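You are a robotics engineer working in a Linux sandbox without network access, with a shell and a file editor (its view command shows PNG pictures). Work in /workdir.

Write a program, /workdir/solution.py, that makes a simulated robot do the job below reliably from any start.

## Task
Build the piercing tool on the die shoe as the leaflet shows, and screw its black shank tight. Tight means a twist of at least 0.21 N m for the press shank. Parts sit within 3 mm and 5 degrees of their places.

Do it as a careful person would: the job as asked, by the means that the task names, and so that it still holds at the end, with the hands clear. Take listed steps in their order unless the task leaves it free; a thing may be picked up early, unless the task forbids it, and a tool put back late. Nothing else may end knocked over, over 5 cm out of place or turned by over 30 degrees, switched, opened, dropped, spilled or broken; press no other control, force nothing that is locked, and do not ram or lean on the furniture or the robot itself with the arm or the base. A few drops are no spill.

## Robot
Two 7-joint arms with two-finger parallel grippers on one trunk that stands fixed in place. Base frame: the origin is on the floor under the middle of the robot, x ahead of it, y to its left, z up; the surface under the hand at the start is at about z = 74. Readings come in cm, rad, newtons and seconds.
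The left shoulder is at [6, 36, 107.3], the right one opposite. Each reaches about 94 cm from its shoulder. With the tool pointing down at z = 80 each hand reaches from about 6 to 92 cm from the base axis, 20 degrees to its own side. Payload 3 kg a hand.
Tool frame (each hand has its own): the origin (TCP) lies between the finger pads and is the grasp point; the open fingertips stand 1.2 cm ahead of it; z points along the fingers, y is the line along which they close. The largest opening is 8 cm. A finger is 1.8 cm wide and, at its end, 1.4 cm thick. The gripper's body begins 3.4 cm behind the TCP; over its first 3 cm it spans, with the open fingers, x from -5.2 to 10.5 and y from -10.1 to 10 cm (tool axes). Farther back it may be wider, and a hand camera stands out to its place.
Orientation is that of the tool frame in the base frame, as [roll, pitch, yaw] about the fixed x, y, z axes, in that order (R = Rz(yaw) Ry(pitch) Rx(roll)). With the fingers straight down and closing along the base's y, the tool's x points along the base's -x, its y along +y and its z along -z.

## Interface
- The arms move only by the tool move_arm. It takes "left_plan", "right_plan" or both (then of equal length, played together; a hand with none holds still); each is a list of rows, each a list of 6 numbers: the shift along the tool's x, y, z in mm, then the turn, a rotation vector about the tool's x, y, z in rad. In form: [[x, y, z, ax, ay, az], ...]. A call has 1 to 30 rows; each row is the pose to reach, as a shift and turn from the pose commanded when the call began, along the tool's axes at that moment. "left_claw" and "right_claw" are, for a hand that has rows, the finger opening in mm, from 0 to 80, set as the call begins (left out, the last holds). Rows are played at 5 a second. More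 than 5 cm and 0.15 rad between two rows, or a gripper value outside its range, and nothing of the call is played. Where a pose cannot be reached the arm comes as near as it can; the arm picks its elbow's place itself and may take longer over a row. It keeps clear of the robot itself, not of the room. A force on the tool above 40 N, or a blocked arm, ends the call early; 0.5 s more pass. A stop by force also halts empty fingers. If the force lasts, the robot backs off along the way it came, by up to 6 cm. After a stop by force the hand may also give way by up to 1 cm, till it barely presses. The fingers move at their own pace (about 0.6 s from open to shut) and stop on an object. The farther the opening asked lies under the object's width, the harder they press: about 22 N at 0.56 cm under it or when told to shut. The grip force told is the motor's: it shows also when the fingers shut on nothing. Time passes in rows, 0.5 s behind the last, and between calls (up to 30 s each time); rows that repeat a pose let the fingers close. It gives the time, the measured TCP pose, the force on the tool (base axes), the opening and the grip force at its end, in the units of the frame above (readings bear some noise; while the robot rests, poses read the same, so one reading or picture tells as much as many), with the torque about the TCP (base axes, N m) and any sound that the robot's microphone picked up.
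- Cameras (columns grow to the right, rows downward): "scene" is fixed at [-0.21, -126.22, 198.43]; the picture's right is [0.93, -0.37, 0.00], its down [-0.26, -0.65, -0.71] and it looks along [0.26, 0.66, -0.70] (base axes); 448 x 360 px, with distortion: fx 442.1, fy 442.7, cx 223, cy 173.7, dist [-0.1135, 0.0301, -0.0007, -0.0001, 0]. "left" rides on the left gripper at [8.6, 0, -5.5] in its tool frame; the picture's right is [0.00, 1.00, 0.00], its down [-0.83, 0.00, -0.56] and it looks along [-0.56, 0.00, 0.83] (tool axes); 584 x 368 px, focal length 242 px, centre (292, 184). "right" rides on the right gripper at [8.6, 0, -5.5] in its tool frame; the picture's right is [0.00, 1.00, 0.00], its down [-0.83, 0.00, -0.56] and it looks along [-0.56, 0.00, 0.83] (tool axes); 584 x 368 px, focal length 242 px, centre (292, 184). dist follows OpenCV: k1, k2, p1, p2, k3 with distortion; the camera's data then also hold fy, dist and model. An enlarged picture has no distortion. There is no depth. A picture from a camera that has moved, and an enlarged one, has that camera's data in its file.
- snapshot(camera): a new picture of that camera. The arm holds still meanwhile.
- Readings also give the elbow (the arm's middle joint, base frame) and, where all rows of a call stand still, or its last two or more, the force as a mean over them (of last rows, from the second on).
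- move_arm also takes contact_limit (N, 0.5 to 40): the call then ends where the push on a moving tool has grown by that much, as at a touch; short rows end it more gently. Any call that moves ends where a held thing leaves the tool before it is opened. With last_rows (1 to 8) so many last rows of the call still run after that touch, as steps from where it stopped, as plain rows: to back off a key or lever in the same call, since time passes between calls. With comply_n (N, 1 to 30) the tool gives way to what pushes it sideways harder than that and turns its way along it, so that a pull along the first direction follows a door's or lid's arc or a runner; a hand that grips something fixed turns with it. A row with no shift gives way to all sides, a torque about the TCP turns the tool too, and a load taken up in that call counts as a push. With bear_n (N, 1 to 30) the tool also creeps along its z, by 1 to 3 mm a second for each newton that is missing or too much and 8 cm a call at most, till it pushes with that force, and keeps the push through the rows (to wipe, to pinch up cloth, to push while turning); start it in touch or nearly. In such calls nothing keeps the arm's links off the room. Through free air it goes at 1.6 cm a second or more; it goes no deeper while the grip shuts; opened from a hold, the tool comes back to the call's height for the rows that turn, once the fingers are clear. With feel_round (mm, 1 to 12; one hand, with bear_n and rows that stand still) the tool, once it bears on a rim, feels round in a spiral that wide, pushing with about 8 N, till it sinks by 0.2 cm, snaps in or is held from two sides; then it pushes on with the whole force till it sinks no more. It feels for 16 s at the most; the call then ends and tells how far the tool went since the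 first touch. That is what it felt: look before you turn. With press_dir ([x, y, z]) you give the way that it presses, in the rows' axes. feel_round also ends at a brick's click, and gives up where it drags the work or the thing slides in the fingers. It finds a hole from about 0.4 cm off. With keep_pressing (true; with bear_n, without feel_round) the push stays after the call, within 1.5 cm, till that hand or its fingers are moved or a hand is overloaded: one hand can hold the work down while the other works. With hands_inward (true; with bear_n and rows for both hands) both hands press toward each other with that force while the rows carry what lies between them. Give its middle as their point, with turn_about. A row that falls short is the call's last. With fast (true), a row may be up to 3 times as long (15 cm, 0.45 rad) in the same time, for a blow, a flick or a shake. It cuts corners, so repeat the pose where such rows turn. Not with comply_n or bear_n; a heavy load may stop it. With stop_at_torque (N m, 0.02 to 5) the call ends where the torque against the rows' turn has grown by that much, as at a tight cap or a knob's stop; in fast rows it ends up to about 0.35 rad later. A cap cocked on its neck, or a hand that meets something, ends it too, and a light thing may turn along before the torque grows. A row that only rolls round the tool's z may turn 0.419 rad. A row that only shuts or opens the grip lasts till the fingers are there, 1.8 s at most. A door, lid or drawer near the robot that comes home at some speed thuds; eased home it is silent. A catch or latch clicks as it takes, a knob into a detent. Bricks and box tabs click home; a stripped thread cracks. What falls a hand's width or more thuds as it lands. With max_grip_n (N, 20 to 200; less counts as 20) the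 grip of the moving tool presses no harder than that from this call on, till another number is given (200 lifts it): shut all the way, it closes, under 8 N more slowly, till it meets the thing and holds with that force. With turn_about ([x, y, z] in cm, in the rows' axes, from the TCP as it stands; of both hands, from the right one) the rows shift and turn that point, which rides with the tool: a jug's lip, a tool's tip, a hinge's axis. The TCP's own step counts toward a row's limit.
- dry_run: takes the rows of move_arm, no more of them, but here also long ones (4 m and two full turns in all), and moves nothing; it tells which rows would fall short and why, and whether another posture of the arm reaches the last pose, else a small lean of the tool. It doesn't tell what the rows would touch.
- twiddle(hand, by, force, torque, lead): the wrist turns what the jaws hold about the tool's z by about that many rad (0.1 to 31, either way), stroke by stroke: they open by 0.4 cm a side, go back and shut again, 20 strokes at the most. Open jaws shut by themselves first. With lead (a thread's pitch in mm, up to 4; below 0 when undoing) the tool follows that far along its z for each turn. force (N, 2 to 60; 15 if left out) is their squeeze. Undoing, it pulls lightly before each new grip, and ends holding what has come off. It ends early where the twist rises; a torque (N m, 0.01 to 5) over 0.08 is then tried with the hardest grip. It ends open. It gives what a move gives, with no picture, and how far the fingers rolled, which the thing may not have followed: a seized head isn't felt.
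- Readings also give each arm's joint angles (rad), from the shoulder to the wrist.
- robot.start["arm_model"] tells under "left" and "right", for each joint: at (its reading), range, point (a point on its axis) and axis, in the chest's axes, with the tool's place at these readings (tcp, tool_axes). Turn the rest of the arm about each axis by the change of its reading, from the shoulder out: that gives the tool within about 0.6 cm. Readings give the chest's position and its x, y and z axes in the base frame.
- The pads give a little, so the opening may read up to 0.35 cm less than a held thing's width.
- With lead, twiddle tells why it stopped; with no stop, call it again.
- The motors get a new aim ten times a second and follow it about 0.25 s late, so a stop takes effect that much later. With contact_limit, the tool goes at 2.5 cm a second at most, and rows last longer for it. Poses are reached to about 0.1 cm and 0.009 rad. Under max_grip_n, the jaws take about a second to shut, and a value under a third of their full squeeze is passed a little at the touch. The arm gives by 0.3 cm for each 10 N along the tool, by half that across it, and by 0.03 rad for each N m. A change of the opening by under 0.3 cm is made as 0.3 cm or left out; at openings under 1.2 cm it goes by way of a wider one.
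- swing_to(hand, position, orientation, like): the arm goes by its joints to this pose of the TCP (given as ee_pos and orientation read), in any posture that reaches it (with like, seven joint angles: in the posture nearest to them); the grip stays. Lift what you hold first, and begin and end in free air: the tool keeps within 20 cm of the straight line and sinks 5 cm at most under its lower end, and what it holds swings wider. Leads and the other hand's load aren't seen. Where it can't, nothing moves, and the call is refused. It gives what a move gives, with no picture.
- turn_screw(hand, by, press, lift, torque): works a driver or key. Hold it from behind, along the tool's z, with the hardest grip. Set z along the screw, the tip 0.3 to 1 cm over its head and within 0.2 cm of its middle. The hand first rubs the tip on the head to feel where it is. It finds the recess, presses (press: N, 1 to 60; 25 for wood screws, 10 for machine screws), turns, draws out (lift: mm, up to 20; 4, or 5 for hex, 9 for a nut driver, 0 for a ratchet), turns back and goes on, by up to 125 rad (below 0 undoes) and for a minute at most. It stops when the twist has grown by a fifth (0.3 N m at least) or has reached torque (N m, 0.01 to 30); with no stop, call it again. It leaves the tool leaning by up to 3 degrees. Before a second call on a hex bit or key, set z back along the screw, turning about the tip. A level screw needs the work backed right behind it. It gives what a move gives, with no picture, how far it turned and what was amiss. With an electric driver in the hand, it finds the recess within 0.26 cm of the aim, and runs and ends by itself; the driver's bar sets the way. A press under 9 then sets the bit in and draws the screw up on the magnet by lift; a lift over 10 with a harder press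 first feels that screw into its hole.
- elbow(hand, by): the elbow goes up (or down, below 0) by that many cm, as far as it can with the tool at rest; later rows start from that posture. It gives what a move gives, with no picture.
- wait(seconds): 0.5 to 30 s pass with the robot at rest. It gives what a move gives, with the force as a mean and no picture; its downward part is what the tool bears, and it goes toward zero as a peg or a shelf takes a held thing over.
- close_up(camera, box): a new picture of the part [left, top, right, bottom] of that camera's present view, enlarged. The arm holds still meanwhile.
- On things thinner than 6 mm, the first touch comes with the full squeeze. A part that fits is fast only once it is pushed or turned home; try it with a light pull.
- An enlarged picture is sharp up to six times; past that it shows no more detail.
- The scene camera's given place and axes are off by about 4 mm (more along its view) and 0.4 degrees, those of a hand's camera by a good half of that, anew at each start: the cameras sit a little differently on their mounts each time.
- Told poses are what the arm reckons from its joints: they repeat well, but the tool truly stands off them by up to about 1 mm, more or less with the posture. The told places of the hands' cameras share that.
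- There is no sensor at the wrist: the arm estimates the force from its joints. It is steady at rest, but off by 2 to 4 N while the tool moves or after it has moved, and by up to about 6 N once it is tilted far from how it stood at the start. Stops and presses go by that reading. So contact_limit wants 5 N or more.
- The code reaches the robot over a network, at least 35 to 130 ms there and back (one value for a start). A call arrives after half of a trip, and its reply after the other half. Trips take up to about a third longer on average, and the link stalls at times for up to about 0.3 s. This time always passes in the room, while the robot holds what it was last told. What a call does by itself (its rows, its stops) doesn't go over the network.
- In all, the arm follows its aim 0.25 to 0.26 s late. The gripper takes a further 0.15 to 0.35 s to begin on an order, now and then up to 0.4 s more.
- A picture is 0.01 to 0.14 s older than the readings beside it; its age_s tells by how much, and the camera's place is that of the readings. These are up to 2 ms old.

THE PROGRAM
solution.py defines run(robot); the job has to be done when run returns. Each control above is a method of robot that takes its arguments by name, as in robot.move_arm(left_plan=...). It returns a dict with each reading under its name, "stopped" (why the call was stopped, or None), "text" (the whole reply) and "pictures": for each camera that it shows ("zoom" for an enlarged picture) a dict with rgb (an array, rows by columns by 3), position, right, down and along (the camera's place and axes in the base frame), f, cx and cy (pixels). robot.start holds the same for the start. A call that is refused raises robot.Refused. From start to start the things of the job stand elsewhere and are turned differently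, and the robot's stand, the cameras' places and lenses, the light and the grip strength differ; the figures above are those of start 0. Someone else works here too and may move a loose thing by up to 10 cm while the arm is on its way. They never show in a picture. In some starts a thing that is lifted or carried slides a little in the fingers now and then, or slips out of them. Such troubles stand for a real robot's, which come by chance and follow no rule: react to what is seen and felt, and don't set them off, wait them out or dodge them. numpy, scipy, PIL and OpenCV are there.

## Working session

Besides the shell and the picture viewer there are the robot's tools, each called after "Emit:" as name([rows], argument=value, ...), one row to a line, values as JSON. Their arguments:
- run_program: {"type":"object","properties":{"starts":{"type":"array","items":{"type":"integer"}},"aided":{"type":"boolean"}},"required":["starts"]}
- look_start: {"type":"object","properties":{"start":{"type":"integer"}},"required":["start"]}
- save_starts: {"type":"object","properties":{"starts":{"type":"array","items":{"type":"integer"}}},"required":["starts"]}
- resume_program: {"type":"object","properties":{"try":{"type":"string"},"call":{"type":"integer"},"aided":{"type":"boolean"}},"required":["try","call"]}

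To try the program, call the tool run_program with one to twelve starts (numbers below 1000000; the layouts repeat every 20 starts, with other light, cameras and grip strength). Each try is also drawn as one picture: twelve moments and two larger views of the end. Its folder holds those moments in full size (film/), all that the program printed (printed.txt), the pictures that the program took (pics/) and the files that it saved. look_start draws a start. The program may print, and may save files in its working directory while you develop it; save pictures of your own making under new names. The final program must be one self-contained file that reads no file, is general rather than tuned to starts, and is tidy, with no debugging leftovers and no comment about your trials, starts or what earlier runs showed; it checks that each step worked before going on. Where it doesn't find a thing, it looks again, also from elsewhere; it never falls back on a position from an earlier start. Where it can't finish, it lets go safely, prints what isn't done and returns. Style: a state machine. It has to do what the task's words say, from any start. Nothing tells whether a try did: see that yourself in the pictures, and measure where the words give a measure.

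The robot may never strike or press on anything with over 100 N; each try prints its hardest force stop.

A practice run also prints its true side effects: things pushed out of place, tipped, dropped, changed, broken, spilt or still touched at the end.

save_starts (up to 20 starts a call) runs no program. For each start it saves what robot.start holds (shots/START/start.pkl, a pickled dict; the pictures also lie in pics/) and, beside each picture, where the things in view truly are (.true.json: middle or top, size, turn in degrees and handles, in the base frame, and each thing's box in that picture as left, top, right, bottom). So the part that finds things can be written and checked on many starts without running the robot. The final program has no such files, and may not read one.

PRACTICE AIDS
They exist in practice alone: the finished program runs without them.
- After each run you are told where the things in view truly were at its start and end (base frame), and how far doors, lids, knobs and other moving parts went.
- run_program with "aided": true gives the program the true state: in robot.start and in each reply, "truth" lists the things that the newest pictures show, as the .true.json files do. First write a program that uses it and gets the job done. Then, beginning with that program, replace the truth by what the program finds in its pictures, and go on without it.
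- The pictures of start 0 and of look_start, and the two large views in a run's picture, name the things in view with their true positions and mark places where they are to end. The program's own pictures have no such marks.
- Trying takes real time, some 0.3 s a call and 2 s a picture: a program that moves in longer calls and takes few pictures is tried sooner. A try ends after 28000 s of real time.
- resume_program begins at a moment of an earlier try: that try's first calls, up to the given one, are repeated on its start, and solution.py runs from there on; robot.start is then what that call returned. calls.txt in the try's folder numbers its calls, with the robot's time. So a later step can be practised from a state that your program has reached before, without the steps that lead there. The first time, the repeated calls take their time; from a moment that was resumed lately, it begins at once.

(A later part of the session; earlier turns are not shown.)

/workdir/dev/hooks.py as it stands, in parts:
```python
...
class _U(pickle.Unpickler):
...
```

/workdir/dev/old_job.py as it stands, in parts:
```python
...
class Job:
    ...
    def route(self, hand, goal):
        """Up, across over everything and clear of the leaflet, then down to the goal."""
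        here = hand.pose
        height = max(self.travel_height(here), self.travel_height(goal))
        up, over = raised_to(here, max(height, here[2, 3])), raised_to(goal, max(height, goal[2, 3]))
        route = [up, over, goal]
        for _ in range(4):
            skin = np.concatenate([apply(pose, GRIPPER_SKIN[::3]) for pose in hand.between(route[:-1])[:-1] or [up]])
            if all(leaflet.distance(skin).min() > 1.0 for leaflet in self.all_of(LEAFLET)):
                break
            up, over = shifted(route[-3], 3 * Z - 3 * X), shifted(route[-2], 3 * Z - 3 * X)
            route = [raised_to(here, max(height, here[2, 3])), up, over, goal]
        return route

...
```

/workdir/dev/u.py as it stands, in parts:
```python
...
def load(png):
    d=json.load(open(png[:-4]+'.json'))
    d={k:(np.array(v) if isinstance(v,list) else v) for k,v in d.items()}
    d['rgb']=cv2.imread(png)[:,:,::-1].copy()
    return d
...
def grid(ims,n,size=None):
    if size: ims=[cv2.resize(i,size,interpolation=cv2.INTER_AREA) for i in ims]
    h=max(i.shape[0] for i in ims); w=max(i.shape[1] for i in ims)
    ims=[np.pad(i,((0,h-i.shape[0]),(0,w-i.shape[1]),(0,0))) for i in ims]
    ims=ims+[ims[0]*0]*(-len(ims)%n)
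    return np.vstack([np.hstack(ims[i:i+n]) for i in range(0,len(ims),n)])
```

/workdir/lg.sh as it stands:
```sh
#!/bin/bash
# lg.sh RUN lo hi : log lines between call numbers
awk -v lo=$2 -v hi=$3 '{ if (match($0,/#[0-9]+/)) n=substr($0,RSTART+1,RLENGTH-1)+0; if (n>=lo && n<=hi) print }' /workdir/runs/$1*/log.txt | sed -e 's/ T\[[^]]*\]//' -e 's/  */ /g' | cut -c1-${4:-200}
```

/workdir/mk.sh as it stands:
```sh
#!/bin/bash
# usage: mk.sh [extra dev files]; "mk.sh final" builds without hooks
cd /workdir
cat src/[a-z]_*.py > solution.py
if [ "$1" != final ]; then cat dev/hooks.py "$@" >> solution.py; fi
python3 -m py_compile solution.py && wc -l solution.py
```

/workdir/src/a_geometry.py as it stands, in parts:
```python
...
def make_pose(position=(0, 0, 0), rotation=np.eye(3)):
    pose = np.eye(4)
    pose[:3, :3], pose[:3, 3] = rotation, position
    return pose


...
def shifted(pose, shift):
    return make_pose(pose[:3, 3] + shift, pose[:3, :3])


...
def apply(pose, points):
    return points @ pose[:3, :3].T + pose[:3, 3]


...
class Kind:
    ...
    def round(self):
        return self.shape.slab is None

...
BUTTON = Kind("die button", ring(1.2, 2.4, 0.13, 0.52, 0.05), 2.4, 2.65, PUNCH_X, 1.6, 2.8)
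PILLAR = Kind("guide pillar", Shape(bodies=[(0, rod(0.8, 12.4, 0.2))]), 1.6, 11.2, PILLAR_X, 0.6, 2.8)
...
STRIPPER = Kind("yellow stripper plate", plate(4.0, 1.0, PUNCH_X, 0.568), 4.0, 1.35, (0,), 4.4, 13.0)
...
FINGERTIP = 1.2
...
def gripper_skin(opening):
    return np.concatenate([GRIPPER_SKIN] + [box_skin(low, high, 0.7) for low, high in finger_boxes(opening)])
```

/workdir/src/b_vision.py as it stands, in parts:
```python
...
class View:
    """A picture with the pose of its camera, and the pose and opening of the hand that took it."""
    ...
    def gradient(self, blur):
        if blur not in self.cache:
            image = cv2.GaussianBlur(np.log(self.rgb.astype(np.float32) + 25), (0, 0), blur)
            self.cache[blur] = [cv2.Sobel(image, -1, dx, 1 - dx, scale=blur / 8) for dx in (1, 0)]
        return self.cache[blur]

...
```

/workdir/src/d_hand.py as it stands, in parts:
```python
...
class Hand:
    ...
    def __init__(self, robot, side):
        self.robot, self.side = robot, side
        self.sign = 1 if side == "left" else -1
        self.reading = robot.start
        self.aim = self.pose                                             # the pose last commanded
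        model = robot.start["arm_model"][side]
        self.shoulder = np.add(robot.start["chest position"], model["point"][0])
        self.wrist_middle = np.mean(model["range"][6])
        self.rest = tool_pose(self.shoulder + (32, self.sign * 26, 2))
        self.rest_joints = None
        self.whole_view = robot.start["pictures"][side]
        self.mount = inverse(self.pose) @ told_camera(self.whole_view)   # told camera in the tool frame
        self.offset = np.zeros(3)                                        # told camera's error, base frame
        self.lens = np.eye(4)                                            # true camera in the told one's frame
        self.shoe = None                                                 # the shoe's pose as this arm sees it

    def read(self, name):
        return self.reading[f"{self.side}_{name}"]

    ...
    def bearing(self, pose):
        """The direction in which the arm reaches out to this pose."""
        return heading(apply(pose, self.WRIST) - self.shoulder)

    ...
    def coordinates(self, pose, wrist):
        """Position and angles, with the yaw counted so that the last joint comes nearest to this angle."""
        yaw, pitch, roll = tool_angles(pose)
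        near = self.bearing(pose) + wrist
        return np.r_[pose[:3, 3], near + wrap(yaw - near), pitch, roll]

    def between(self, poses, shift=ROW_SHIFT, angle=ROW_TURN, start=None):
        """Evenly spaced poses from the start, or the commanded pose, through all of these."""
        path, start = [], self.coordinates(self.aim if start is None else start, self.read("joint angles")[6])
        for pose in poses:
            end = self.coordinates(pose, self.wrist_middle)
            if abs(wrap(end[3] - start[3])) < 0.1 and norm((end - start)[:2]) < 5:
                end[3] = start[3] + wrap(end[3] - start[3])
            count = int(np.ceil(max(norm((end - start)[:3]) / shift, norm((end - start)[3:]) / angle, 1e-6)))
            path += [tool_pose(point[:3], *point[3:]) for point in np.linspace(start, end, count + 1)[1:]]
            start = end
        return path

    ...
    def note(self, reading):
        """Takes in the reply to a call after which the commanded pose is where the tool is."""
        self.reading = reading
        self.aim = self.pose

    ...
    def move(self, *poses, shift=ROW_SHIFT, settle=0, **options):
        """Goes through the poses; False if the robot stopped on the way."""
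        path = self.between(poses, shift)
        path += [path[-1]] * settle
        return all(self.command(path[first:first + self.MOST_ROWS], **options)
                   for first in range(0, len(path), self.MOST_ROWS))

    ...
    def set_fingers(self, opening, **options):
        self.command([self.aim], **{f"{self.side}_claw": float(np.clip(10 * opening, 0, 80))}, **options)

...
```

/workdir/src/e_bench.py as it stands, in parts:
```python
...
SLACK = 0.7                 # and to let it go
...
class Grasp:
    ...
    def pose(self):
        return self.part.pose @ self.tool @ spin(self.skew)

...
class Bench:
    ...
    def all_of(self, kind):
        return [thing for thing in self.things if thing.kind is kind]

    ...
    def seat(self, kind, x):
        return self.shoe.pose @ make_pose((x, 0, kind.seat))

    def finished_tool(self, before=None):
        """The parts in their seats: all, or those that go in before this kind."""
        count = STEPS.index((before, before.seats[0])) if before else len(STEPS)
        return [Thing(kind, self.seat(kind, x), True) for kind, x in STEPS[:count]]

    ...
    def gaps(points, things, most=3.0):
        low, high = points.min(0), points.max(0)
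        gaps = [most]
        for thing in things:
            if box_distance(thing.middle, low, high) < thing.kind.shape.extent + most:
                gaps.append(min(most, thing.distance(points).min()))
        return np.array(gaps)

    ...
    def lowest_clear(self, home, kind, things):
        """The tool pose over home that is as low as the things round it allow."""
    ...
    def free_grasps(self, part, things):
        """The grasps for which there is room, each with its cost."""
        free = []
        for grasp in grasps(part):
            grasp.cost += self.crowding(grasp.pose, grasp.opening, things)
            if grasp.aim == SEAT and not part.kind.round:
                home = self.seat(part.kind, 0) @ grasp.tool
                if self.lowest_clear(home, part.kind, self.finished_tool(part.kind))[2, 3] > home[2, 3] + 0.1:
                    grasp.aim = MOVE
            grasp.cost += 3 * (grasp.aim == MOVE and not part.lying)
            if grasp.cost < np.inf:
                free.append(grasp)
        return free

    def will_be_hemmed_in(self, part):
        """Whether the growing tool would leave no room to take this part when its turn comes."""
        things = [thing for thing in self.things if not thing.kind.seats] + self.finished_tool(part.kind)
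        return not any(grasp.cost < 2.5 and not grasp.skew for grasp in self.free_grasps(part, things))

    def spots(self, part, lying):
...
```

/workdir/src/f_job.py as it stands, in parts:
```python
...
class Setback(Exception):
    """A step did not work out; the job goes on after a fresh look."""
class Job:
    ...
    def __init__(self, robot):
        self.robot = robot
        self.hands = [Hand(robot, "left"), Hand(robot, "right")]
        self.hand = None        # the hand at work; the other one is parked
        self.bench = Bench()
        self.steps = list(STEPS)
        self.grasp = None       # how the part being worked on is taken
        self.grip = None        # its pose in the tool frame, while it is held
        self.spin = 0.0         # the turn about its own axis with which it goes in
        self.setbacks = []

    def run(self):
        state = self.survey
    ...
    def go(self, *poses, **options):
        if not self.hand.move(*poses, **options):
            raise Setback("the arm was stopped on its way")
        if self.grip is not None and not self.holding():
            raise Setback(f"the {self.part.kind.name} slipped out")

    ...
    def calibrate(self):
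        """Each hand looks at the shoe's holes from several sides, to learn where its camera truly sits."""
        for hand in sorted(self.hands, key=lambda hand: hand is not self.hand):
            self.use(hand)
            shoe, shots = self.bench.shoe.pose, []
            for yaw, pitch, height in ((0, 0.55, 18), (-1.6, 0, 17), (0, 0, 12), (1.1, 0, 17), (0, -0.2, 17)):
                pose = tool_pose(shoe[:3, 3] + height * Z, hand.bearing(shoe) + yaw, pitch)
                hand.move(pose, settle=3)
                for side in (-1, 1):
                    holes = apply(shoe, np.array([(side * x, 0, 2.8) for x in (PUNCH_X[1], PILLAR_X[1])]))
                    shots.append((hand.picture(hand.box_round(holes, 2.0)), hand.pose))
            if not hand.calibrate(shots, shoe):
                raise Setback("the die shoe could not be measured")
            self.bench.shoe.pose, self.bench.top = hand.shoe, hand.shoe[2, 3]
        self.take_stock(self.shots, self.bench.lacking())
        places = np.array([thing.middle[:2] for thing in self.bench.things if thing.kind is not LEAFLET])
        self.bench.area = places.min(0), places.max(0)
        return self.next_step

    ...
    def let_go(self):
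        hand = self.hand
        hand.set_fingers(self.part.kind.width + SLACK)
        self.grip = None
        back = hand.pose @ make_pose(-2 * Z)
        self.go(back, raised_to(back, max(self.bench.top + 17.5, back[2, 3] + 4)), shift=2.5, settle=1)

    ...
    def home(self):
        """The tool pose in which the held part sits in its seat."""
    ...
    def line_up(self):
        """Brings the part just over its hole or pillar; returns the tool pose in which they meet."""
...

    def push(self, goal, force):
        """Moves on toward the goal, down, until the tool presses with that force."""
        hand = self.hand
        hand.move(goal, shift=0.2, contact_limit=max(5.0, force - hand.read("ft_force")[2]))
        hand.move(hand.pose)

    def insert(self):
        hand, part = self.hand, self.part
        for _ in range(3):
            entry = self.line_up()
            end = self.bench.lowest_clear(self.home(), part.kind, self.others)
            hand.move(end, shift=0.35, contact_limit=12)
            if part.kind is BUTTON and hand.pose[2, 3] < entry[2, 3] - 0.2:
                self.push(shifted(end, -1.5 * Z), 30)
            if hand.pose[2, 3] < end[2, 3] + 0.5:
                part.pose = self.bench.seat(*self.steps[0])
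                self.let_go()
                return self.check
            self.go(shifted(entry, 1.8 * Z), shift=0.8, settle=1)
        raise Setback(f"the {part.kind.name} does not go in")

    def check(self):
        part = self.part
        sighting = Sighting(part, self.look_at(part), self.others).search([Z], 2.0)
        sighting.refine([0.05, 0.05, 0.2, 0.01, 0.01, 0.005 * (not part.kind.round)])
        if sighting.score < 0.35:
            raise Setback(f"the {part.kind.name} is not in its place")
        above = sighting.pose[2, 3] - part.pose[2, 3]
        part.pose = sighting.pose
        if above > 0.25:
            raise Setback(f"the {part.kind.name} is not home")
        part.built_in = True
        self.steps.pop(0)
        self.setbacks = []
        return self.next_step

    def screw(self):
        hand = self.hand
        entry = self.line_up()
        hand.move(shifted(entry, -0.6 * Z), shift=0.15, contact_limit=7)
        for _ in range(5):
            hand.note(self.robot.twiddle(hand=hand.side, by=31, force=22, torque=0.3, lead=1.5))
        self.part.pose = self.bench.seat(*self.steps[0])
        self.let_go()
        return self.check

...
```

```bash
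cd /workdir && python3 - <<'E'
import re
p='src/d_hand.py'; s=open(p).read()
s=s.replace('''self.wrist_middle = np.mean(model["range"][6])''','''self.wrist_middle = self.sign * np.mean(model["range"][6])       # as a yaw, from the arm's bearing''')
s=s.replace('''        path, start = [], self.coordinates(self.aim if start is None else start, self.read("joint angles")[6])
''','''        wrist = self.sign * self.read("joint angles")[6]
        path, start = [], self.coordinates(self.aim if start is None else start, wrist)
''')
open(p,'w').write(s)
p='src/f_job.py'; s=open(p).read()
s=s.replace("hand.bearing(shoe) + yaw, pitch)","hand.bearing(shoe) + hand.sign * yaw, pitch)")
open(p,'w').write(s)
E
cat > dev/off.py <<'E'
"""offline helper: exec the current sources, load state snapshots"""
import glob, os, pickle, zlib, io, sys, numpy as np
os.makedirs('/tmp/off', exist_ok=True); os.chdir('/tmp/off')
sys.path.insert(0, '/workdir/dev')
import types
M = types.ModuleType('solution'); sys.modules['solution'] = M
_src = ''.join(open(f).read() for f in sorted(glob.glob('/workdir/src/[a-z]_*.py'))) + open('/workdir/dev/hooks.py').read()
open('/tmp/off/src.py', 'w').write(_src)
exec(compile(_src, '/tmp/off/src.py', 'exec'), M.__dict__)
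globals().update({k: v for k, v in M.__dict__.items() if not k.startswith('__')})
def rundir(run): return glob.glob(f'/workdir/runs/{run}*')[0]
def snapshot(run, call):
    s = pickle.load(open(rundir(run) + '/snaps.pkl', 'rb'))
    u = M._U(io.BytesIO(zlib.decompress(s[call]))); u.robot = types.SimpleNamespace(n=0)
    job, name = u.load(); M.JOB = job
    return job
E
cat > t.py <<'E'
import sys; sys.path.insert(0,'/workdir/dev')
from off import *
job=snapshot('018',104); b=job.bench
for t in b.things: print(t.kind.name,t.middle)
p=b.all_of(STRIPPER)[0]
things=[t for t in b.things if not t.kind.seats]+b.finished_tool(p.kind)
for g in b.free_grasps(p,things): print(g.aim,round(g.cost,2),g.tool[0,3], b.gaps(apply(g.pose,gripper_skin(g.opening)),things))
E
python3 t.py
```

```text
leaflet [77.48 -6.97 85.41]
die shoe [ 42.02 -14.99  75.52]
guide pillar [45.72 15.75 80.96]
die button [ 42.08 -12.21  77.08]
bronze collar [ 26.03 -16.75  74.96]
red spring [55.92 16.85 75.66]
piercing punch [31.12 -6.45 77.26]
guide pillar [43.02 11.75 80.96]
die button [ 42.02 -17.76  76.99]
bronze collar [37.51 29.75 74.96]
red spring [27.02  7.65 75.66]
piercing punch [52.22 27.15 77.26]
yellow stripper plate [ 56.12 -10.45  74.66]
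punch plate [ 35.93 -39.95  76.76]
blue top plate [ 54.83 -43.75  74.76]
press shank [ 31.53 -18.15  75.56]
pillar block [41.62  9.75 75.86]
move 5.43 -3.9000000000000004 [3.   1.64 1.99 3.   3.   3.   3.   3.   3.  ]
move 4.68 -3.25 [3.   1.77 1.99 3.   3.   3.   3.   3.   3.  ]
move 4.08 -2.6 [3.   1.91 1.99 3.   3.   3.   3.   3.   3.  ]
move 3.61 -1.9500000000000002 [3.   2.05 1.99 3.   3.   3.   3.   3.   3.  ]
move 3.28 -1.3 [3.   2.18 1.99 3.   3.   3.   3.   3.   3.  ]
move 3.09 -0.65 [3.   2.32 1.99 2.93 3.   3.   3.   3.   3.  ]
move 3.03 0.0 [3.   2.46 1.99 2.82 3.   3.   3.   3.   3.  ]
move 3.09 0.65 [3.   2.59 1.99 2.81 3.   3.   3.   3.   3.  ]
move 3.28 1.3 [3.   2.73 1.99 3.   2.81 3.   3.   3.   2.79 3.  ]
move 3.6 1.9500000000000002 [3.   2.86 1.99 3.   2.81 3.   2.81 3.   2.33 3.  ]
move 4.07 2.6 [3.   3.   1.99 3.   2.81 3.   2.41 3.   1.93 3.  ]
move 4.75 3.25 [3.   3.   1.99 3.   2.82 3.   2.1  3.   1.63 3.  ]
move 5.57 3.9000000000000004 [3.   3.   1.99 3.   2.81 3.   1.91 3.   1.44 3.  ]
move 5.43 -3.9000000000000004 [3.   1.64 1.99 3.   3.   3.   3.   3.   3.   3.  ]
move 4.68 -3.25 [3.   1.77 1.99 3.   3.   3.   3.   3.   3.   3.  ]
move 4.08 -2.6 [3.   1.91 1.99 3.   3.   3.   3.   3.   3.   3.  ]
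move 3.61 -1.9500000000000002 [3.   2.05 1.99 3.   3.   3.   3.   3.   3.   3.  ]
move 3.28 -1.3 [3.   2.18 1.99 3.   3.   3.   3.   3.   3.  ]
move 3.09 -0.65 [3.   2.32 1.99 3.   2.93 3.   3.   3.   3.  ]
move 3.03 0.0 [3.   2.46 1.99 3.   2.82 3.   3.   3.   3.  ]
move 3.09 0.65 [3.   2.59 1.99 3.   2.81 3.   3.   3.   3.  ]
move 3.28 1.3 [3.   2.73 1.99 3.   2.81 3.   3.   3.   2.79]
move 3.6 1.9500000000000002 [3.   2.86 1.99 3.   2.81 3.   2.81 3.   2.33]
move 4.07 2.6 [3.   3.   1.99 3.   2.81 3.   2.41 3.   1.93]
move 4.75 3.25 [3.   3.   1.99 3.   2.82 3.   2.1  3.   1.63]
move 5.57 3.9000000000000004 [3.   3.   1.99 3.   2.81 1.91 3.   1.44]
```

```bash
cd /workdir && python3 - <<'E'
p='src/e_bench.py'; s=open(p).read()
s=s.replace("> home[2, 3] + 0.1:","> home[2, 3] + 0.35:")
s=s.replace('''        things = [thing for thing in self.things if not thing.kind.seats] + self.finished_tool(part.kind)
        return not any(grasp.cost < 2.5 and not grasp.skew for grasp in self.free_grasps(part, things))
''','''        fixed = [thing for thing in self.things if not thing.kind.seats]
        now, then = (min([grasp.cost for grasp in self.free_grasps(part, things) if not grasp.skew] + [np.inf])
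                     for things in (fixed, fixed + self.finished_tool(part.kind)))
        return then > now + 2
''')
open(p,'w').write(s)
p='src/f_job.py'; s=open(p).read()
old=s[s.index("    def push(self, goal, force):"):s.index("    def check(self):")]
new='''    def insert(self):
        hand, part = self.hand, self.part
        for _ in range(3):
            entry = self.line_up()
            end = self.bench.lowest_clear(self.home(), part.kind, self.others)
            hand.move(end, shift=0.35, contact_limit=12)
            if part.kind in (BUTTON, PILLAR) and end[2, 3] + 0.3 < hand.pose[2, 3] < entry[2, 3] - 0.2:
                hand.move(shifted(end, -0.3 * Z), shift=0.2, contact_limit=25)
            if hand.pose[2, 3] < max(end[2, 3], entry[2, 3] - 1.0 if part.kind is BUTTON else 0) + 0.5:
                part.pose = self.bench.seat(*self.steps[0])
                self.let_go()
                return self.press if part.kind is BUTTON else self.check
            self.go(shifted(entry, 1.8 * Z), shift=0.8, settle=1)
        raise Setback(f"the {part.kind.name} does not go in")

    def press(self):
        """Pushes the part home with the shut fingertips."""
        hand, part = self.hand, self.part
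        start = hand.aim
        touch = make_pose(apply(part.pose, (part.kind.shape.height + FINGERTIP) * Z), start[:3, :3])
        hand.set_fingers(0)
        self.go(shifted(touch, 3 * Z), shifted(touch, 0.8 * Z))
        hand.move(shifted(touch, -2.2 * Z), shift=0.2, contact_limit=34)
        self.go(start, settle=1)
        hand.set_fingers(part.kind.width + SLACK)
        return self.check

'''
s=s.replace(old,new)
s=s.replace("        self.setbacks = []\n\n    def run","        self.shots = []         # the pictures of the first survey\n        self.setbacks = []\n\n    def run")
s=s.replace('''        for _ in range(5):
            hand.note(self.robot.twiddle''','''        for _ in range(4):
            hand.note(self.robot.twiddle''')
open(p,'w').write(s)
E
./mk.sh dev/aid.py
```

```text
1306 solution.py
```

Emit:
run_program(starts=[0], aided=true)

```text
start 0: the program ran to its end; ended at 743 s after 436 calls; force stops 0; side effects: none; picture: runs/019_start0/film.png
truly, at the start (base frame, cm): guide pillar middle [45.6, 15.7, 80.8], turned -124.0 degrees; die button middle [23.7, 17.6, 75.2], turned 143.0 degrees; bronze pillar collar middle [25.9, -16.8, 74.8], turned 118.0 degrees; red rubber spring middle [55.8, 16.8, 75.5], turned 99.0 degrees; piercing punch middle [31.0, -6.5, 77.1], turned -14.0 degrees; guide pillar middle [42.9, 11.7, 80.8], turned -124.0 degrees; die button middle [60.0, 2.1, 75.2], turned -27.0 degrees; bronze pillar collar middle [37.4, 29.7, 74.8], turned -125.0 degrees; red rubber spring middle [26.9, 7.6, 75.5], turned -51.0 degrees; piercing punch middle [52.1, 27.1, 77.1], turned 173.0 degrees; yellow stripper plate middle [56.0, -10.5, 74.5], turned 107.0 degrees; punch plate middle [35.8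, -40.0, 76.6], turned -71.0 degrees; blue top plate middle [54.7, -43.8, 74.6], turned 174.0 degrees; press shank middle [31.4, -18.2, 75.4], turned -101.0 degrees; pillar block middle [41.5, 9.7, 75.7], turned -124.0 degrees; carton middle [82.3, 37.6, 76.2], turned -89.0 degrees
truly, at the end (base frame, cm): guide pillar middle [41.9, -22.0, 80.8], turned -67.0 degrees; red rubber spring middle [42.0, -7.9, 80.9], turned 143.0 degrees; die button middle [42.0, -12.2, 76.8], turned 17.0 degrees; bronze pillar collar middle [42.0, -22.0, 77.6], turned -95.0 degrees; red rubber spring middle [41.8, -22.0, 80.9], turned -158.0 degrees; piercing punch middle [41.9, -17.7, 81.7], turned 158.0 degrees; yellow stripper plate middle [42.0, -15.0, 78.9], turned 89.0 degrees; punch plate middle [42.0, -14.9, 85.0], turned -91.0 degrees; blue top plate middle [42.0, -14.9, 85.5], turned -91.0 degrees; press shank middle [42.0, -14.9, 88.1], turned 108.0 degrees
setback 66 the die button is not where it was
refound die button [58.4, 11.3, 75.2] 0
setback 325 the piercing punch is not in its place
```

```bash
cd /workdir && grep -n "STATE\|SETBACK" runs/019_start0/log.txt | awk '{$1="";print}' | cut -c1-70 | tail -52 | paste - - | column -t -s$'\t' | cut -c1-150; ./lg.sh 019 385 440 420
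```

```text
 #385 532s l p[ 26.12 -25.33 78.39] a[-0.78 0.3 -0.16] F[1.5 0.1 2.4] o3.72 g0.0 el125
 #386 534s l {'contact_limit': 12} p[ 26.07 -25.33 75.39] a[-0.78 0.5 0.06] F[1.2 0.9 1.1] o3.72 g0.0 el123
 #387 535s l {'left_claw': 0.0, 'max_grip_n': 200} p[ 26.07 -25.33 75.38] a[-0.78 0.3 0.06] F[1.4 0.7 1. ] o2.44 g22.0 el123
 #388 537s l p[ 26.15 -25.27 78.88] a[-0.78 0.5 0.06] F[ 1.4 1.9 -0.4] o2.44 g22.0 el125
STATE put_down press shank move #388 real 506 cpu 25
 SEE measure_grip press shank sc 0.76 n [151] at [ 28.22 -27.31 78.85] d [ 0.04 -0.04 -0.07] r [0.51 0.54 0.24]
 GRIP [-2.92 -0. -0.01] was [-2.87 -0. -0.08] turn [ 0.02 0.74 -0.24]
 #390 dry left left hand would fall short: row 4 (row 4: the arm would meet the robot's body; short by 2.4 cm and 0.0 rad; no clear posture reaches the last pose fro
 #392 543s l p[ 23.73 -24.83 76.7 ] a[-1.57 -0.7 -0.16] F[-0.6 -0.1 -0.9] o2.44 g22.2 el124
 #393 544s l {'contact_limit': 8} p[ 23.68 -24.85 75.41] a[-1.57 -0.5 -0.16] F[-0.1 -1.8 0.7] o2.44 g22.0 el123
 #394 546s l {'left_claw': 32.0} p[ 23.68 -24.84 75.32] a[-1.58 -0.5 -0.26] F[ 0. -0.5 0.2] o3.24 g0.1 el123
 #395 548s l p[ 23.66 -24.78 91.44] a[-1.58 -0.7 -0.16] F[ 1. -0.8 0.2] o3.24 g0.1 el131
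STATE next_step press shank move #395 real 522 cpu 28
STATE approach press shank stand #396 real 522 cpu 28
 #397 550s l {'left_claw': 37.0} p[ 23.66 -24.79 91.42] a[-1.58 -0.5 -0.16] F[ 1. -0.9 0.2] o3.72 g0.0 el131
 #398 551s l p[ 23.67 -24.99 88.95] a[-1.57 0. 0.16] F[ 0.2 -0.4 1.4] o3.72 g0.0 el130
 SEE measure press shank sc 0.52 n [211] at [ 24.18 -27.67 75.48] d [ 0.48 0.13 -0. ] r [-0.01 0. -0.01]
STATE take press shank stand #399 real 524 cpu 28
 #400 553s l p[ 24.15 -24.85 80.15] a[ -1.58 -56.4 0.04] F[-3.2 0.5 0.3] o3.72 g0.0 el126
 SEE measure press shank sc 0.69 n [222] at [ 24.16 -27.77 75.46] d [-0.02 -0.1 -0.02] r [0.04 0. 0.07]
 #402 554s l p[ 24.24 -24.91 78.64] a[ -1.57 -56.4 0.16] F[-0.5 -0.8 0.6] o3.72 g0.1 el125
 #403 556s l {'contact_limit': 12} p[ 24.17 -24.95 75.64] a[ -1.57 -56.4 0.16] F[-1.8 1. 1.1] o3.72 g0.0 el123
 #404 557s l {'left_claw': 0.0, 'max_grip_n': 200} p[ 24.17 -24.96 75.66] a[ -1.57 -55.5 0.56] F[-0.8 0.9 0.5] o2.72 g22.1 el123
 #405 558s l p[ 24.18 -24.91 79.18] a[ -1.57 -55.5 0.56] F[-1.6 -0.1 -2.7] o2.72 g21.3 el126
STATE put_down press shank stand #405 real 531 cpu 28
 SEE measure_grip press shank sc 0.40 n [107] at [ 24.18 -26.8 78.93] d [-0. 0.91 -0.03] r [3.51 0.01 0.01]
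 GRIP [-1.5 -0.01 1.2 ] was [-2.28 -0.01 1.65] turn [0. 3.51 0. ]
 #408 565s l p[23.74 -8.08 77.01] a[-1.57 86.6 -0.04] F[ 0.5 -0.8 1.6] o2.72 g22.2 el122
 #409 567s l {'contact_limit': 8} p[23.77 -8.13 76.68] a[-1.57 86.6 -0.04] F[ 2. -1.1 0.5] o2.68 g21.8 el122 stopped in row 4 (left hand): contact
 #410 568s l {'left_claw': 32.0} p[23.74 -8.13 76.75] a[-1.57 86.6 -0.04] F[ 2.3 -1.3 2.5] o3.2 g0.0 el122
 #411 571s l p[23.73 -9.65 91.5 ] a[-1.57 86.6 -0.04] F[1.9 0.8 1.2] o3.2 g0.1 el126
STATE next_step press shank stand #411 real 547 cpu 31
STATE approach press shank seat #412 real 548 cpu 31
 #413 572s l {'left_claw': 37.0} p[23.72 -9.66 91.48] a[-1.57 86.6 -0.04] F[1.9 0.7 1. ] o3.68 g0.1 el126
 #414 575s l p[23.65 -7.81 88.98] a[-2.1 0.4 -0.16] F[-1.6 -0.5 1.9] o3.68 g0.0 el134
 SEE measure press shank sc 0.76 n [226] at [23.68 -8.06 73.97] d [-0.02 -0.26 0.01] r [-0.08 0.01 0. ]
STATE take press shank seat #415 real 551 cpu 31
 #416 576s l p[23.68 -8.11 81.79] a[-2.1 0.4 -0.16] F[0.9 0.9 2.4] o3.68 g0.1 el130
 SEE measure press shank sc 0.75 n [226] at [23.65 -8.04 73.96] d [-0.03 0.02 -0.01] r [-0.09 0.03 0. ]
 #418 577s l p[23.6 -8.03 80.23] a[-2.09 0.3 -0.16] F[0.8 1. 2.1] o3.68 g0.2 el129
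 #419 579s l {'contact_limit': 12} p[23.66 -8.05 77.27] a[-2.09 0.4 -0.16] F[-0.8 0. 1.3] o3.68 g0.0 el128
 #420 580s l {'left_claw': 0.0, 'max_grip_n': 200} p[23.68 -8.05 77.29] a[-2.09 -0.5 -0.06] F[-0.2 -0.6 1.2] o2.48 g22.0 el128
 #421 582s l p[23.63 -8.02 80.8 ] a[-2.09 -0.5 -0.06] F[ 0.7 -1.9 -0.7] o2.48 g21.8 el130
STATE carry press shank seat #421 real 557 cpu 31
 #423 587s l p[ 41.96 -15.09 92.9 ] a[-0.01 -0.2 -0.16] F[ 1.4 1.6 -0.8] o2.48 g21.6 el132
STATE screw press shank seat #423 real 562 cpu 31
 SEE measure_grip press shank sc 0.83 n [151] at [ 42.1 -15.08 89.51] d [ 0.16 -0.01 -0.04] r [-0.05 -0.61 0. ]
 GRIP [-0.16 -0. 3.38] was [0.01 0. 3.34] turn [ 0.05 -0.61 0. ]
 #425 588s l p[ 41.86 -15.04 92.01] a[ 0. -0.2 -0.16] F[-0.9 -0.8 -0.7] o2.48 g22.5 el131
 #426 589s l p[ 41.87 -15.09 91.37] a[0. 0.5 0.16] F[ 0.8 0.1 -1.2] o2.48 g21.9 el131
 #427 591s l {'contact_limit': 7} p[ 41.89 -15.06 90.59] a[0. 0.2 0.16] F[1.9 0. 1.3] o2.48 g21.7 el131
 #428 654s twiddle l {'hand': 'left', 'by': 31, 'force': 22, 'torque': 0.3, 'lead': 1.5} p[ 41.88 -15.05 90.03] a[ 1.38 -0.4 -1.06] F[-1.3 -0.1 0.6] o3.96 g0.1 el127 fingers rolled: 20.595 strokes: 7
 #429 708s twiddle l {'hand': 'left', 'by': 31, 'force': 22, 'torque': 0.3, 'lead': 1.5} p[ 41.86 -14.95 89.96] a[-2.27 0.9 0.16] F[ 0.6 -0.1 0.7] o3.84 g0.1 el131 fingers rolled: 9.495 strokes: 6 stopped: the twist at the wrist rose to the torque asked for
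 #430 720s twiddle l {'hand': 'left', 'by': 31, 'force': 22, 'torque': 0.3, 'lead': 1.5} p[ 41.88 -14.95 89.97] a[-2.31 0.7 0.06] F[-0.5 -0.2 0.8] o3.84 g0.0 el131 fingers rolled: 0.035 strokes: 2 stopped: the twist at the wrist rose to the torque asked for
 #431 733s twiddle l {'hand': 'left', 'by': 31, 'force': 22, 'torque': 0.3, 'lead': 1.5} p[ 41.87 -14.97 89.96] a[-2.68 0.9 -0.16] F[ 0.8 -0.5 1. ] o3.84 g0.0 el131 fingers rolled: 0.297 strokes: 2 stopped: the twist at the wrist rose to the torque asked for
 #432 734s l {'left_claw': 32.0} p[ 41.87 -14.97 89.96] a[-2.68 0.9 -0.16] F[ 0.7 -0.5 1.1] o3.24 g0.1 el131
 #433 735s l p[ 41.9 -14.92 95.98] a[-2.68 0.9 -0.16] F[-0.7 1.1 -0.5] o3.24 g0.1 el133
STATE check press shank seat #433 real 1147 cpu 32
 SEE check press shank sc 0.80 n [225] at [ 41.87 -15.02 86.07] d [-0.04 0.02 0.06] r [-0.99 0.34 0. ]
STATE next_step press shank seat #434 real 1148 cpu 32
STATE finish press shank seat #434 real 1148 cpu 32
 #435 741s l p[ 37.76 62. 109.29] a[ 0. 0.4 -0.04] F[-0.1 1.1 2.5] o3.24 g0.1 el139
 #436 743s swing_to l {'hand': 'left', 'position': [38.0, 62.0, 109.29], 'orientation': [3.141592653589793, 0.0, 3.141592653589793], 'like': [-0.218, -0.469, -0.417, 2.449, -0.204, 1.138, -0.511]} p[ 38. 62.01 109.3 ] a[ 0. 0.4 -0.04] F[-0.4 0.2 1.2] o3.24 g0.0 el139bash: column: command not found
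```

View /workdir/runs/019_start0/film.png

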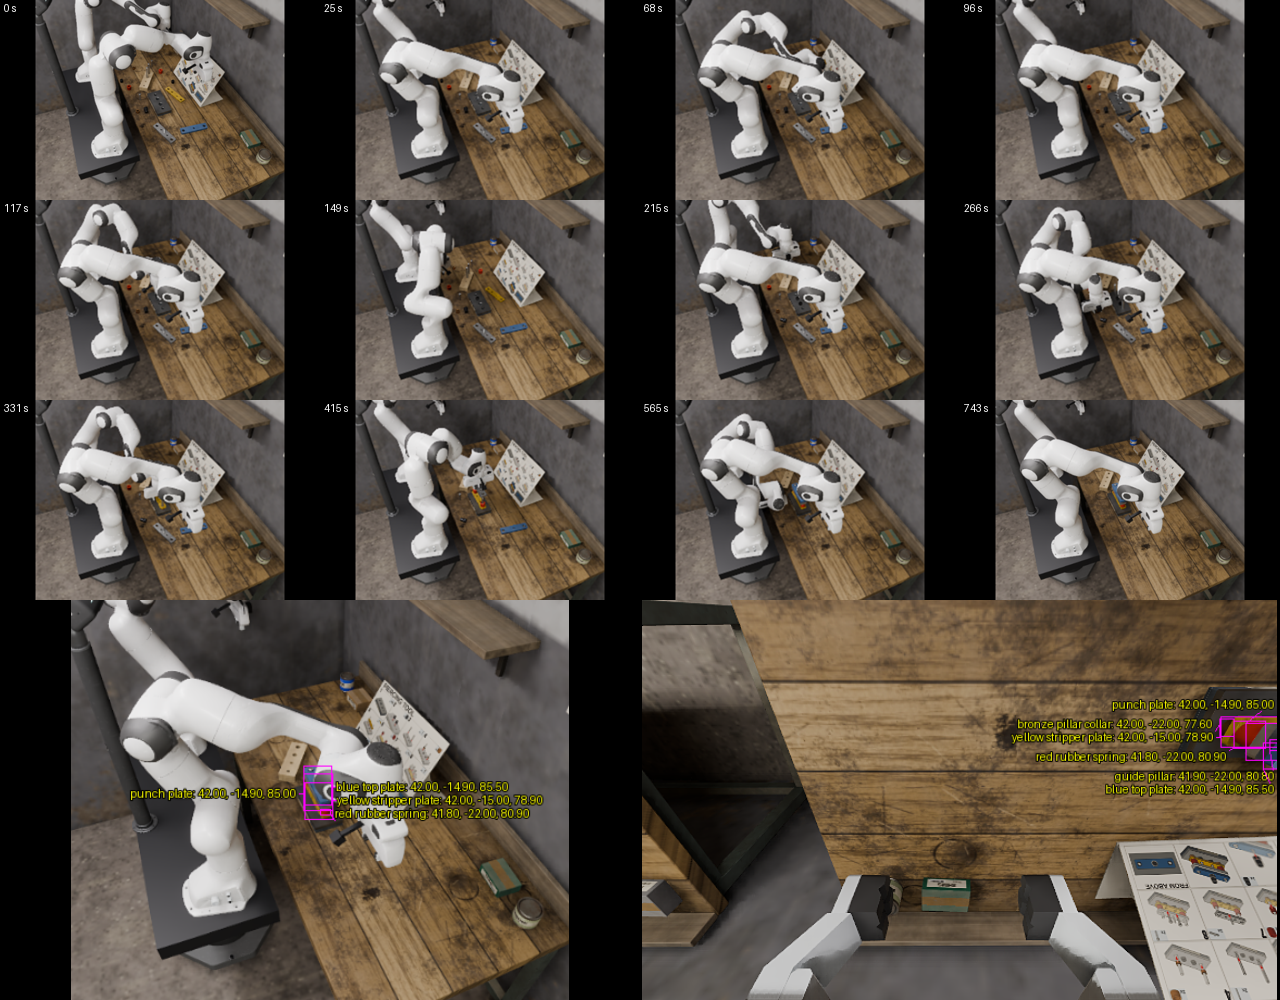

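```bash
cd /workdir && ./lg.sh 019 312 340 220 | grep -v "^ #3[23][0-9] .* a\[.*g0\.[0-9] el[0-9]*$"; ./lg.sh 019 372 384 200; python3 - <<'E'
import sys,glob,cv2
sys.path.insert(0,'/workdir/dev'); from u import *
d='/workdir/runs/019_start0/'
fs=[f for f in sorted(glob.glob(d+'fit_*.jpg')) if int(f.split('fit_')[1][:4]) in (325,) or int(f.split('fit_')[1][:4])>=380]
print([f[-10:] for f in fs])
cv2.imwrite('pics/m.png',grid([cv2.imread(f) for f in fs[:12]],3,(438,276)))
E
```

```text
 #313 430s r p[31.06 -6.56 83.24] a[ 2.09 0. -0.36] F[-0.9 1.7 0.3] o3.0 g0.1 el138
 #314 431s r {'contact_limit': 12} p[31.04 -6.55 80.26] a[ 2.09 0. -0.36] F[ 0.9 -0.6 2.5] o3.0 g0.1 el137
 #315 433s r {'right_claw': 0.0, 'max_grip_n': 200} p[31.05 -6.55 80.26] a[ 2.1 0. -0.36] F[1.7 0.6 2. ] o1.72 g22.5 el137
 #316 434s r p[31.02 -6.53 83.74] a[ 2.1 0. -0.36] F[ 1.2 -1.4 0.2] o1.72 g22.2 el138
STATE carry piercing punch seat #316 real 399 cpu 22
 #318 438s r p[ 42.09 -12.19 92.05] a[ 1.31 0.3 -0.16] F[-0.3 -0.6 0.6] o1.72 g22.3 el140
STATE insert piercing punch seat #318 real 402 cpu 22
 SEE measure_grip piercing punch sc 0.76 n [121] at [ 42.09 -12.17 85.77] d [0.01 0.02 0.02] r [ 0.27 0.06 -0. ]
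 GRIP [-0.06 0.02 6.27] was [-0.04 0.02 6.29] turn [-0.13 -0.24 0. ]
 #320 439s r p[ 42.06 -12.22 91.13] a[ 1.31 0.3 -0.04] F[0.1 1.4 0.7] o1.72 g21.4 el139
 #321 440s r p[ 42.03 -12.23 90.4 ] a[ 1.31 0.3 -0.04] F[0.5 0.8 0.5] o1.72 g22.0 el139
 #322 443s r {'contact_limit': 12} p[ 42.09 -12.25 85.36] a[ 1.31 0.5 -0.86] F[-0.7 -1.7 2. ] o1.72 g21.8 el138
STATE check piercing punch seat #324 real 415 cpu 22
 SEE check piercing punch sc 0.33 n [105] at [ 42.03 -12.22 78.58] d [ 0.02 -0. 0.05] r [0.04 0.34 0. ]
SETBACK the piercing punch is not in its place
STATE recover piercing punch seat #325 real 416 cpu 22
STATE next_step piercing punch seat #332 real 422 cpu 22
STATE check piercing punch seat #332 real 422 cpu 22
 SEE check piercing punch sc 0.57 n [115] at [ 42.02 -12.21 78.74] d [0.01 0. 0.2 ] r [-0.01 0.4 -0. ]
STATE next_step piercing punch seat #333 real 423 cpu 22
STATE approach piercing punch seat #335 real 426 cpu 22
 SEE measure piercing punch sc 0.75 n [169] at [52.05 27.02 73.96] d [-0.05 -0.08 0.01] r [-0.09 0.07 0. ]
STATE take piercing punch seat #338 real 429 cpu 23
 SEE measure piercing punch sc 0.71 n [173] at [52.04 26.97 73.96] d [-0.01 -0.05 0. ] r [-0.08 0.06 0. ]
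 #372 514s r {'contact_limit': 12} p[ 42.02 -14.97 86.33] a[ 1.58 0.4 -0.36] F[-1.6 -1. 5.7] o4.4 g22.1 el139
 #373 516s r {'right_claw': 51.00000000000001} p[ 42.01 -14.98 86.35] a[ 1.58 0.2 -0.56] F[-0.9 -1. 3.4] o5.08 g0.1 el139
 #374 517s r p[ 41.97 -14.99 92.2 ] a[ 1.58 0.2 -0.36] F[-0.9 1.4 1.1] o5.08 g0.0 el140
STATE check blue top plate seat #374 real 490 cpu 24
 SEE check blue top plate sc 0.84 n [143, 181] at [ 42.05 -15.03 84.9 ] d [ 0.04 -0.02 0.06] r [-0.36 -0.02 0.34]
STATE next_step blue top plate seat #376 real 491 cpu 25
 #377 522s r p[ 37.83 -62.06 109.1 ] a[-0. 0.2 0.36] F[-0.1 0.4 2.4] o5.08 g0.1 el139
 #378 dry left left hand would fall short: row 9 (row 9: the arm would meet the robot's body; short by 3.3 cm and 0.035 rad; another posture of the arm reaches the l
STATE approach press shank move #379 real 494 cpu 25
 #380 524s l {'left_claw': 37.0} p[ 37.93 62.03 109.34] a[0. 0.3 0.06] F[ 1. -0.1 -0.2] o3.72 g0.1 el138
 #381 529s l p[ 25.99 -25.15 89.03] a[-0.78 -0.4 0.36] F[-1.3 -0.9 1.1] o3.72 g0.0 el130
 SEE measure press shank sc 0.52 n [210] at [ 28.12 -27.27 75.48] d [ 0.01 -0.06 -0. ] r [-0.01 -0.01 0.38]
STATE take press shank move #382 real 499 cpu 25
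 #383 531s l p[ 25.99 -25.26 79.91] a[-0.78 -0.2 0.36] F[ 0.3 -1.8 1.8] o3.72 g0.0 el126
 SEE measure press shank sc 0.60 n [215] at [ 28.16 -27.3 75.45] d [ 0.04 -0.02 -0.03] r [ 0.01 0.01 -0.05]
['0325_0.jpg', '0382_0.jpg', '0384_0.jpg', '0389_0.jpg', '0399_0.jpg', '0401_0.jpg', '0406_0.jpg', '0415_0.jpg', '0417_0.jpg', '0424_0.jpg', '0434_0.jpg']
```

View /workdir/pics/m.png

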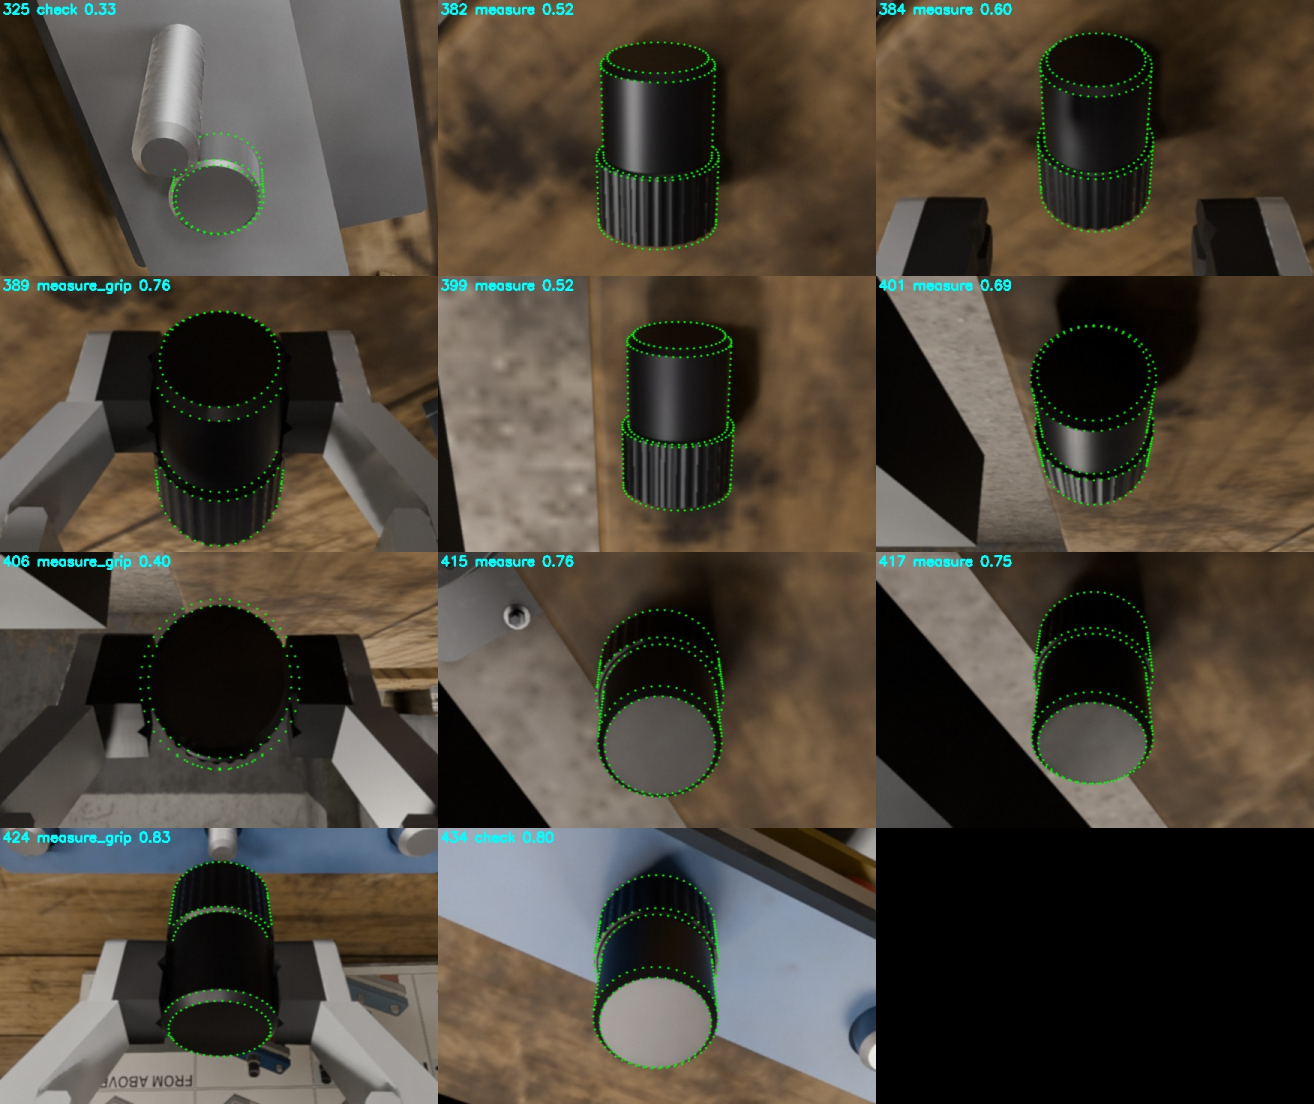

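```bash
cd /workdir && ls runs/019_start0/pics | sed -n '1,6p;300,304p'; cat >> dev/off.py <<'E'
import cv2
def views_of(run):
    d = rundir(run); out = {}
    for n, side, camera, tool, opening, focal, centre in pickle.load(open(d + '/views.pkl', 'rb')):
        out[n] = (side, camera, tool, opening, focal, centre)
    return out
def view(run, n, vs=None):
    side, camera, tool, opening, focal, centre = (vs or views_of(run))[n]
    f = glob.glob(rundir(run) + f'/pics/{n:03d}_*.png')[0]
    return View({'rgb': cv2.imread(f)[:, :, ::-1].copy(), 'f': focal, 'cx': centre[0] + .5, 'cy': centre[1] + .5}, camera, tool, opening)
E
cat > t.py <<'E'
import sys; sys.path.insert(0,'/workdir/dev')
from off import *
vs=views_of('019')
for n in sorted(vs)[::8]+[325]:
    try: v=view('019',n,vs)
    except IndexError: continue
    out=[]
    for blur in (1,2,4):
        gx,gy=v.gradient(blur); g=np.sqrt((gx*gx+gy*gy).mean(2)); out.append(np.percentile(g,[20,50])*100)
    print(n,round(v.focal),*out)
E
python3 t.py
```

```text
000_left.json
000_left.png
000_right.json
000_right.png
000_scene.json
000_scene.png
23 388 [0.71 1.81] [1.12 2.79] [1.75 3.95]
37 1454 [0.18 0.28] [0.18 0.3 ] [0.27 0.47]
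64 1429 [0.16 0.27] [0.22 0.37] [0.39 0.67]
103 1452 [0.23 0.51] [0.29 0.79] [0.51 1.86]
147 600 [0.22 0.36] [0.21 0.35] [0.27 0.47]
424 536 [0.43 0.81] [0.72 1.42] [1.26 2.52]
```

```bash
cd /workdir && ls runs/019_start0/pics | wc -l; ls runs/019_start0/pics | grep png | tr '\n' ' ' | cut -c1-1500; python3 -c "
import pickle
print(sorted(set(v[0] for v in pickle.load(open('runs/019_start0/views.pkl','rb')))))"; cat runs/019_start0/pics/$(ls runs/019_start0/pics | tail -2 | head -1)
```

```text
238
000_left.png 000_right.png 000_scene.png 006_zoom.png 009_zoom.png 011_zoom.png 013_zoom.png 016_zoom.png 018_zoom.png 023_zoom.png 026_zoom.png 028_zoom.png 030_zoom.png 033_zoom.png 035_zoom.png 037_zoom.png 038_zoom.png 041_zoom.png 042_zoom.png 044_zoom.png 045_zoom.png 048_zoom.png 049_zoom.png 051_zoom.png 052_zoom.png 057_zoom.png 058_zoom.png 060_zoom.png 061_zoom.png 064_zoom.png 065_zoom.png 067_zoom.png 068_zoom.png 071_zoom.png 072_zoom.png 077_zoom.png 079_zoom.png 084_zoom.png 087_zoom.png 088_scene.png 092_zoom.png 094_zoom.png 103_zoom.png 117_zoom.png 123_zoom.png 126_zoom.png 134_zoom.png 147_zoom.png 153_zoom.png 155_zoom.png 161_zoom.png 172_zoom.png 174_zoom.png 181_zoom.png 188_zoom.png 192_zoom.png 194_zoom.png 202_zoom.png 209_zoom.png 213_zoom.png 215_zoom.png 223_zoom.png 230_zoom.png 234_zoom.png 236_zoom.png 244_zoom.png 250_zoom.png 254_zoom.png 255_zoom.png 257_zoom.png 258_zoom.png 266_zoom.png 273_zoom.png 274_zoom.png 278_zoom.png 280_zoom.png 288_zoom.png 294_zoom.png 301_zoom.png 303_zoom.png 310_zoom.png 315_zoom.png 322_zoom.png 326_zoom.png 327_zoom.png 329_zoom.png 330_zoom.png 338_zoom.png 344_zoom.png 345_zoom.png 349_zoom.png 351_zoom.png 359_zoom.png 365_zoom.png 369_zoom.png 371_zoom.png 372_scene.png 373_zoom.png 378_zoom.png 380_zoom.png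 387_zoom.png 394_zoom.png 399_zoom.png 400_zoom.png 402_zoom.png 403_zoom.png 411_zoom.png 417_zoom.png 418_zoom.png 424_zoom.png 426_zoom.png 432_zoom.png 442_zoom.png 444_zoom.png 449_zoom.png 4
[5, 7, 9, 11, 13, 15, 19, 21, 23, 25, 27, 29, 31, 32, 34, 35, 37, 38, 40, 41, 43, 44, 47, 48, 50, 51, 53, 54, 56, 57, 59, 60, 64, 66, 70, 72, 77, 79, 86, 98, 103, 105, 112, 124, 129, 131, 136, 145, 147, 154, 160, 164, 166, 173, 179, 183, 185, 192, 198, 202, 204, 211, 217, 221, 222, 224, 225, 232, 238, 239, 243, 245, 252, 258, 264, 266, 273, 278, 284, 288, 289, 291, 292, 299, 305, 306, 310, 312, 319, 325, 329, 331, 333, 338, 340, 347, 353, 358, 359, 361, 362, 369, 375, 376, 382, 384, 389, 399, 401, 406, 415, 417, 424, 434]
{"position": [49.52, -11.08, 101.52], "right": [0.4413, -0.8974, -0.0002], "down": [-0.7459, -0.3669, 0.5559], "along": [-0.4989, -0.2452, -0.8312], "f": 944.2, "cx": 292.4, "cy": 212.5, "age_s": 0.028}
```

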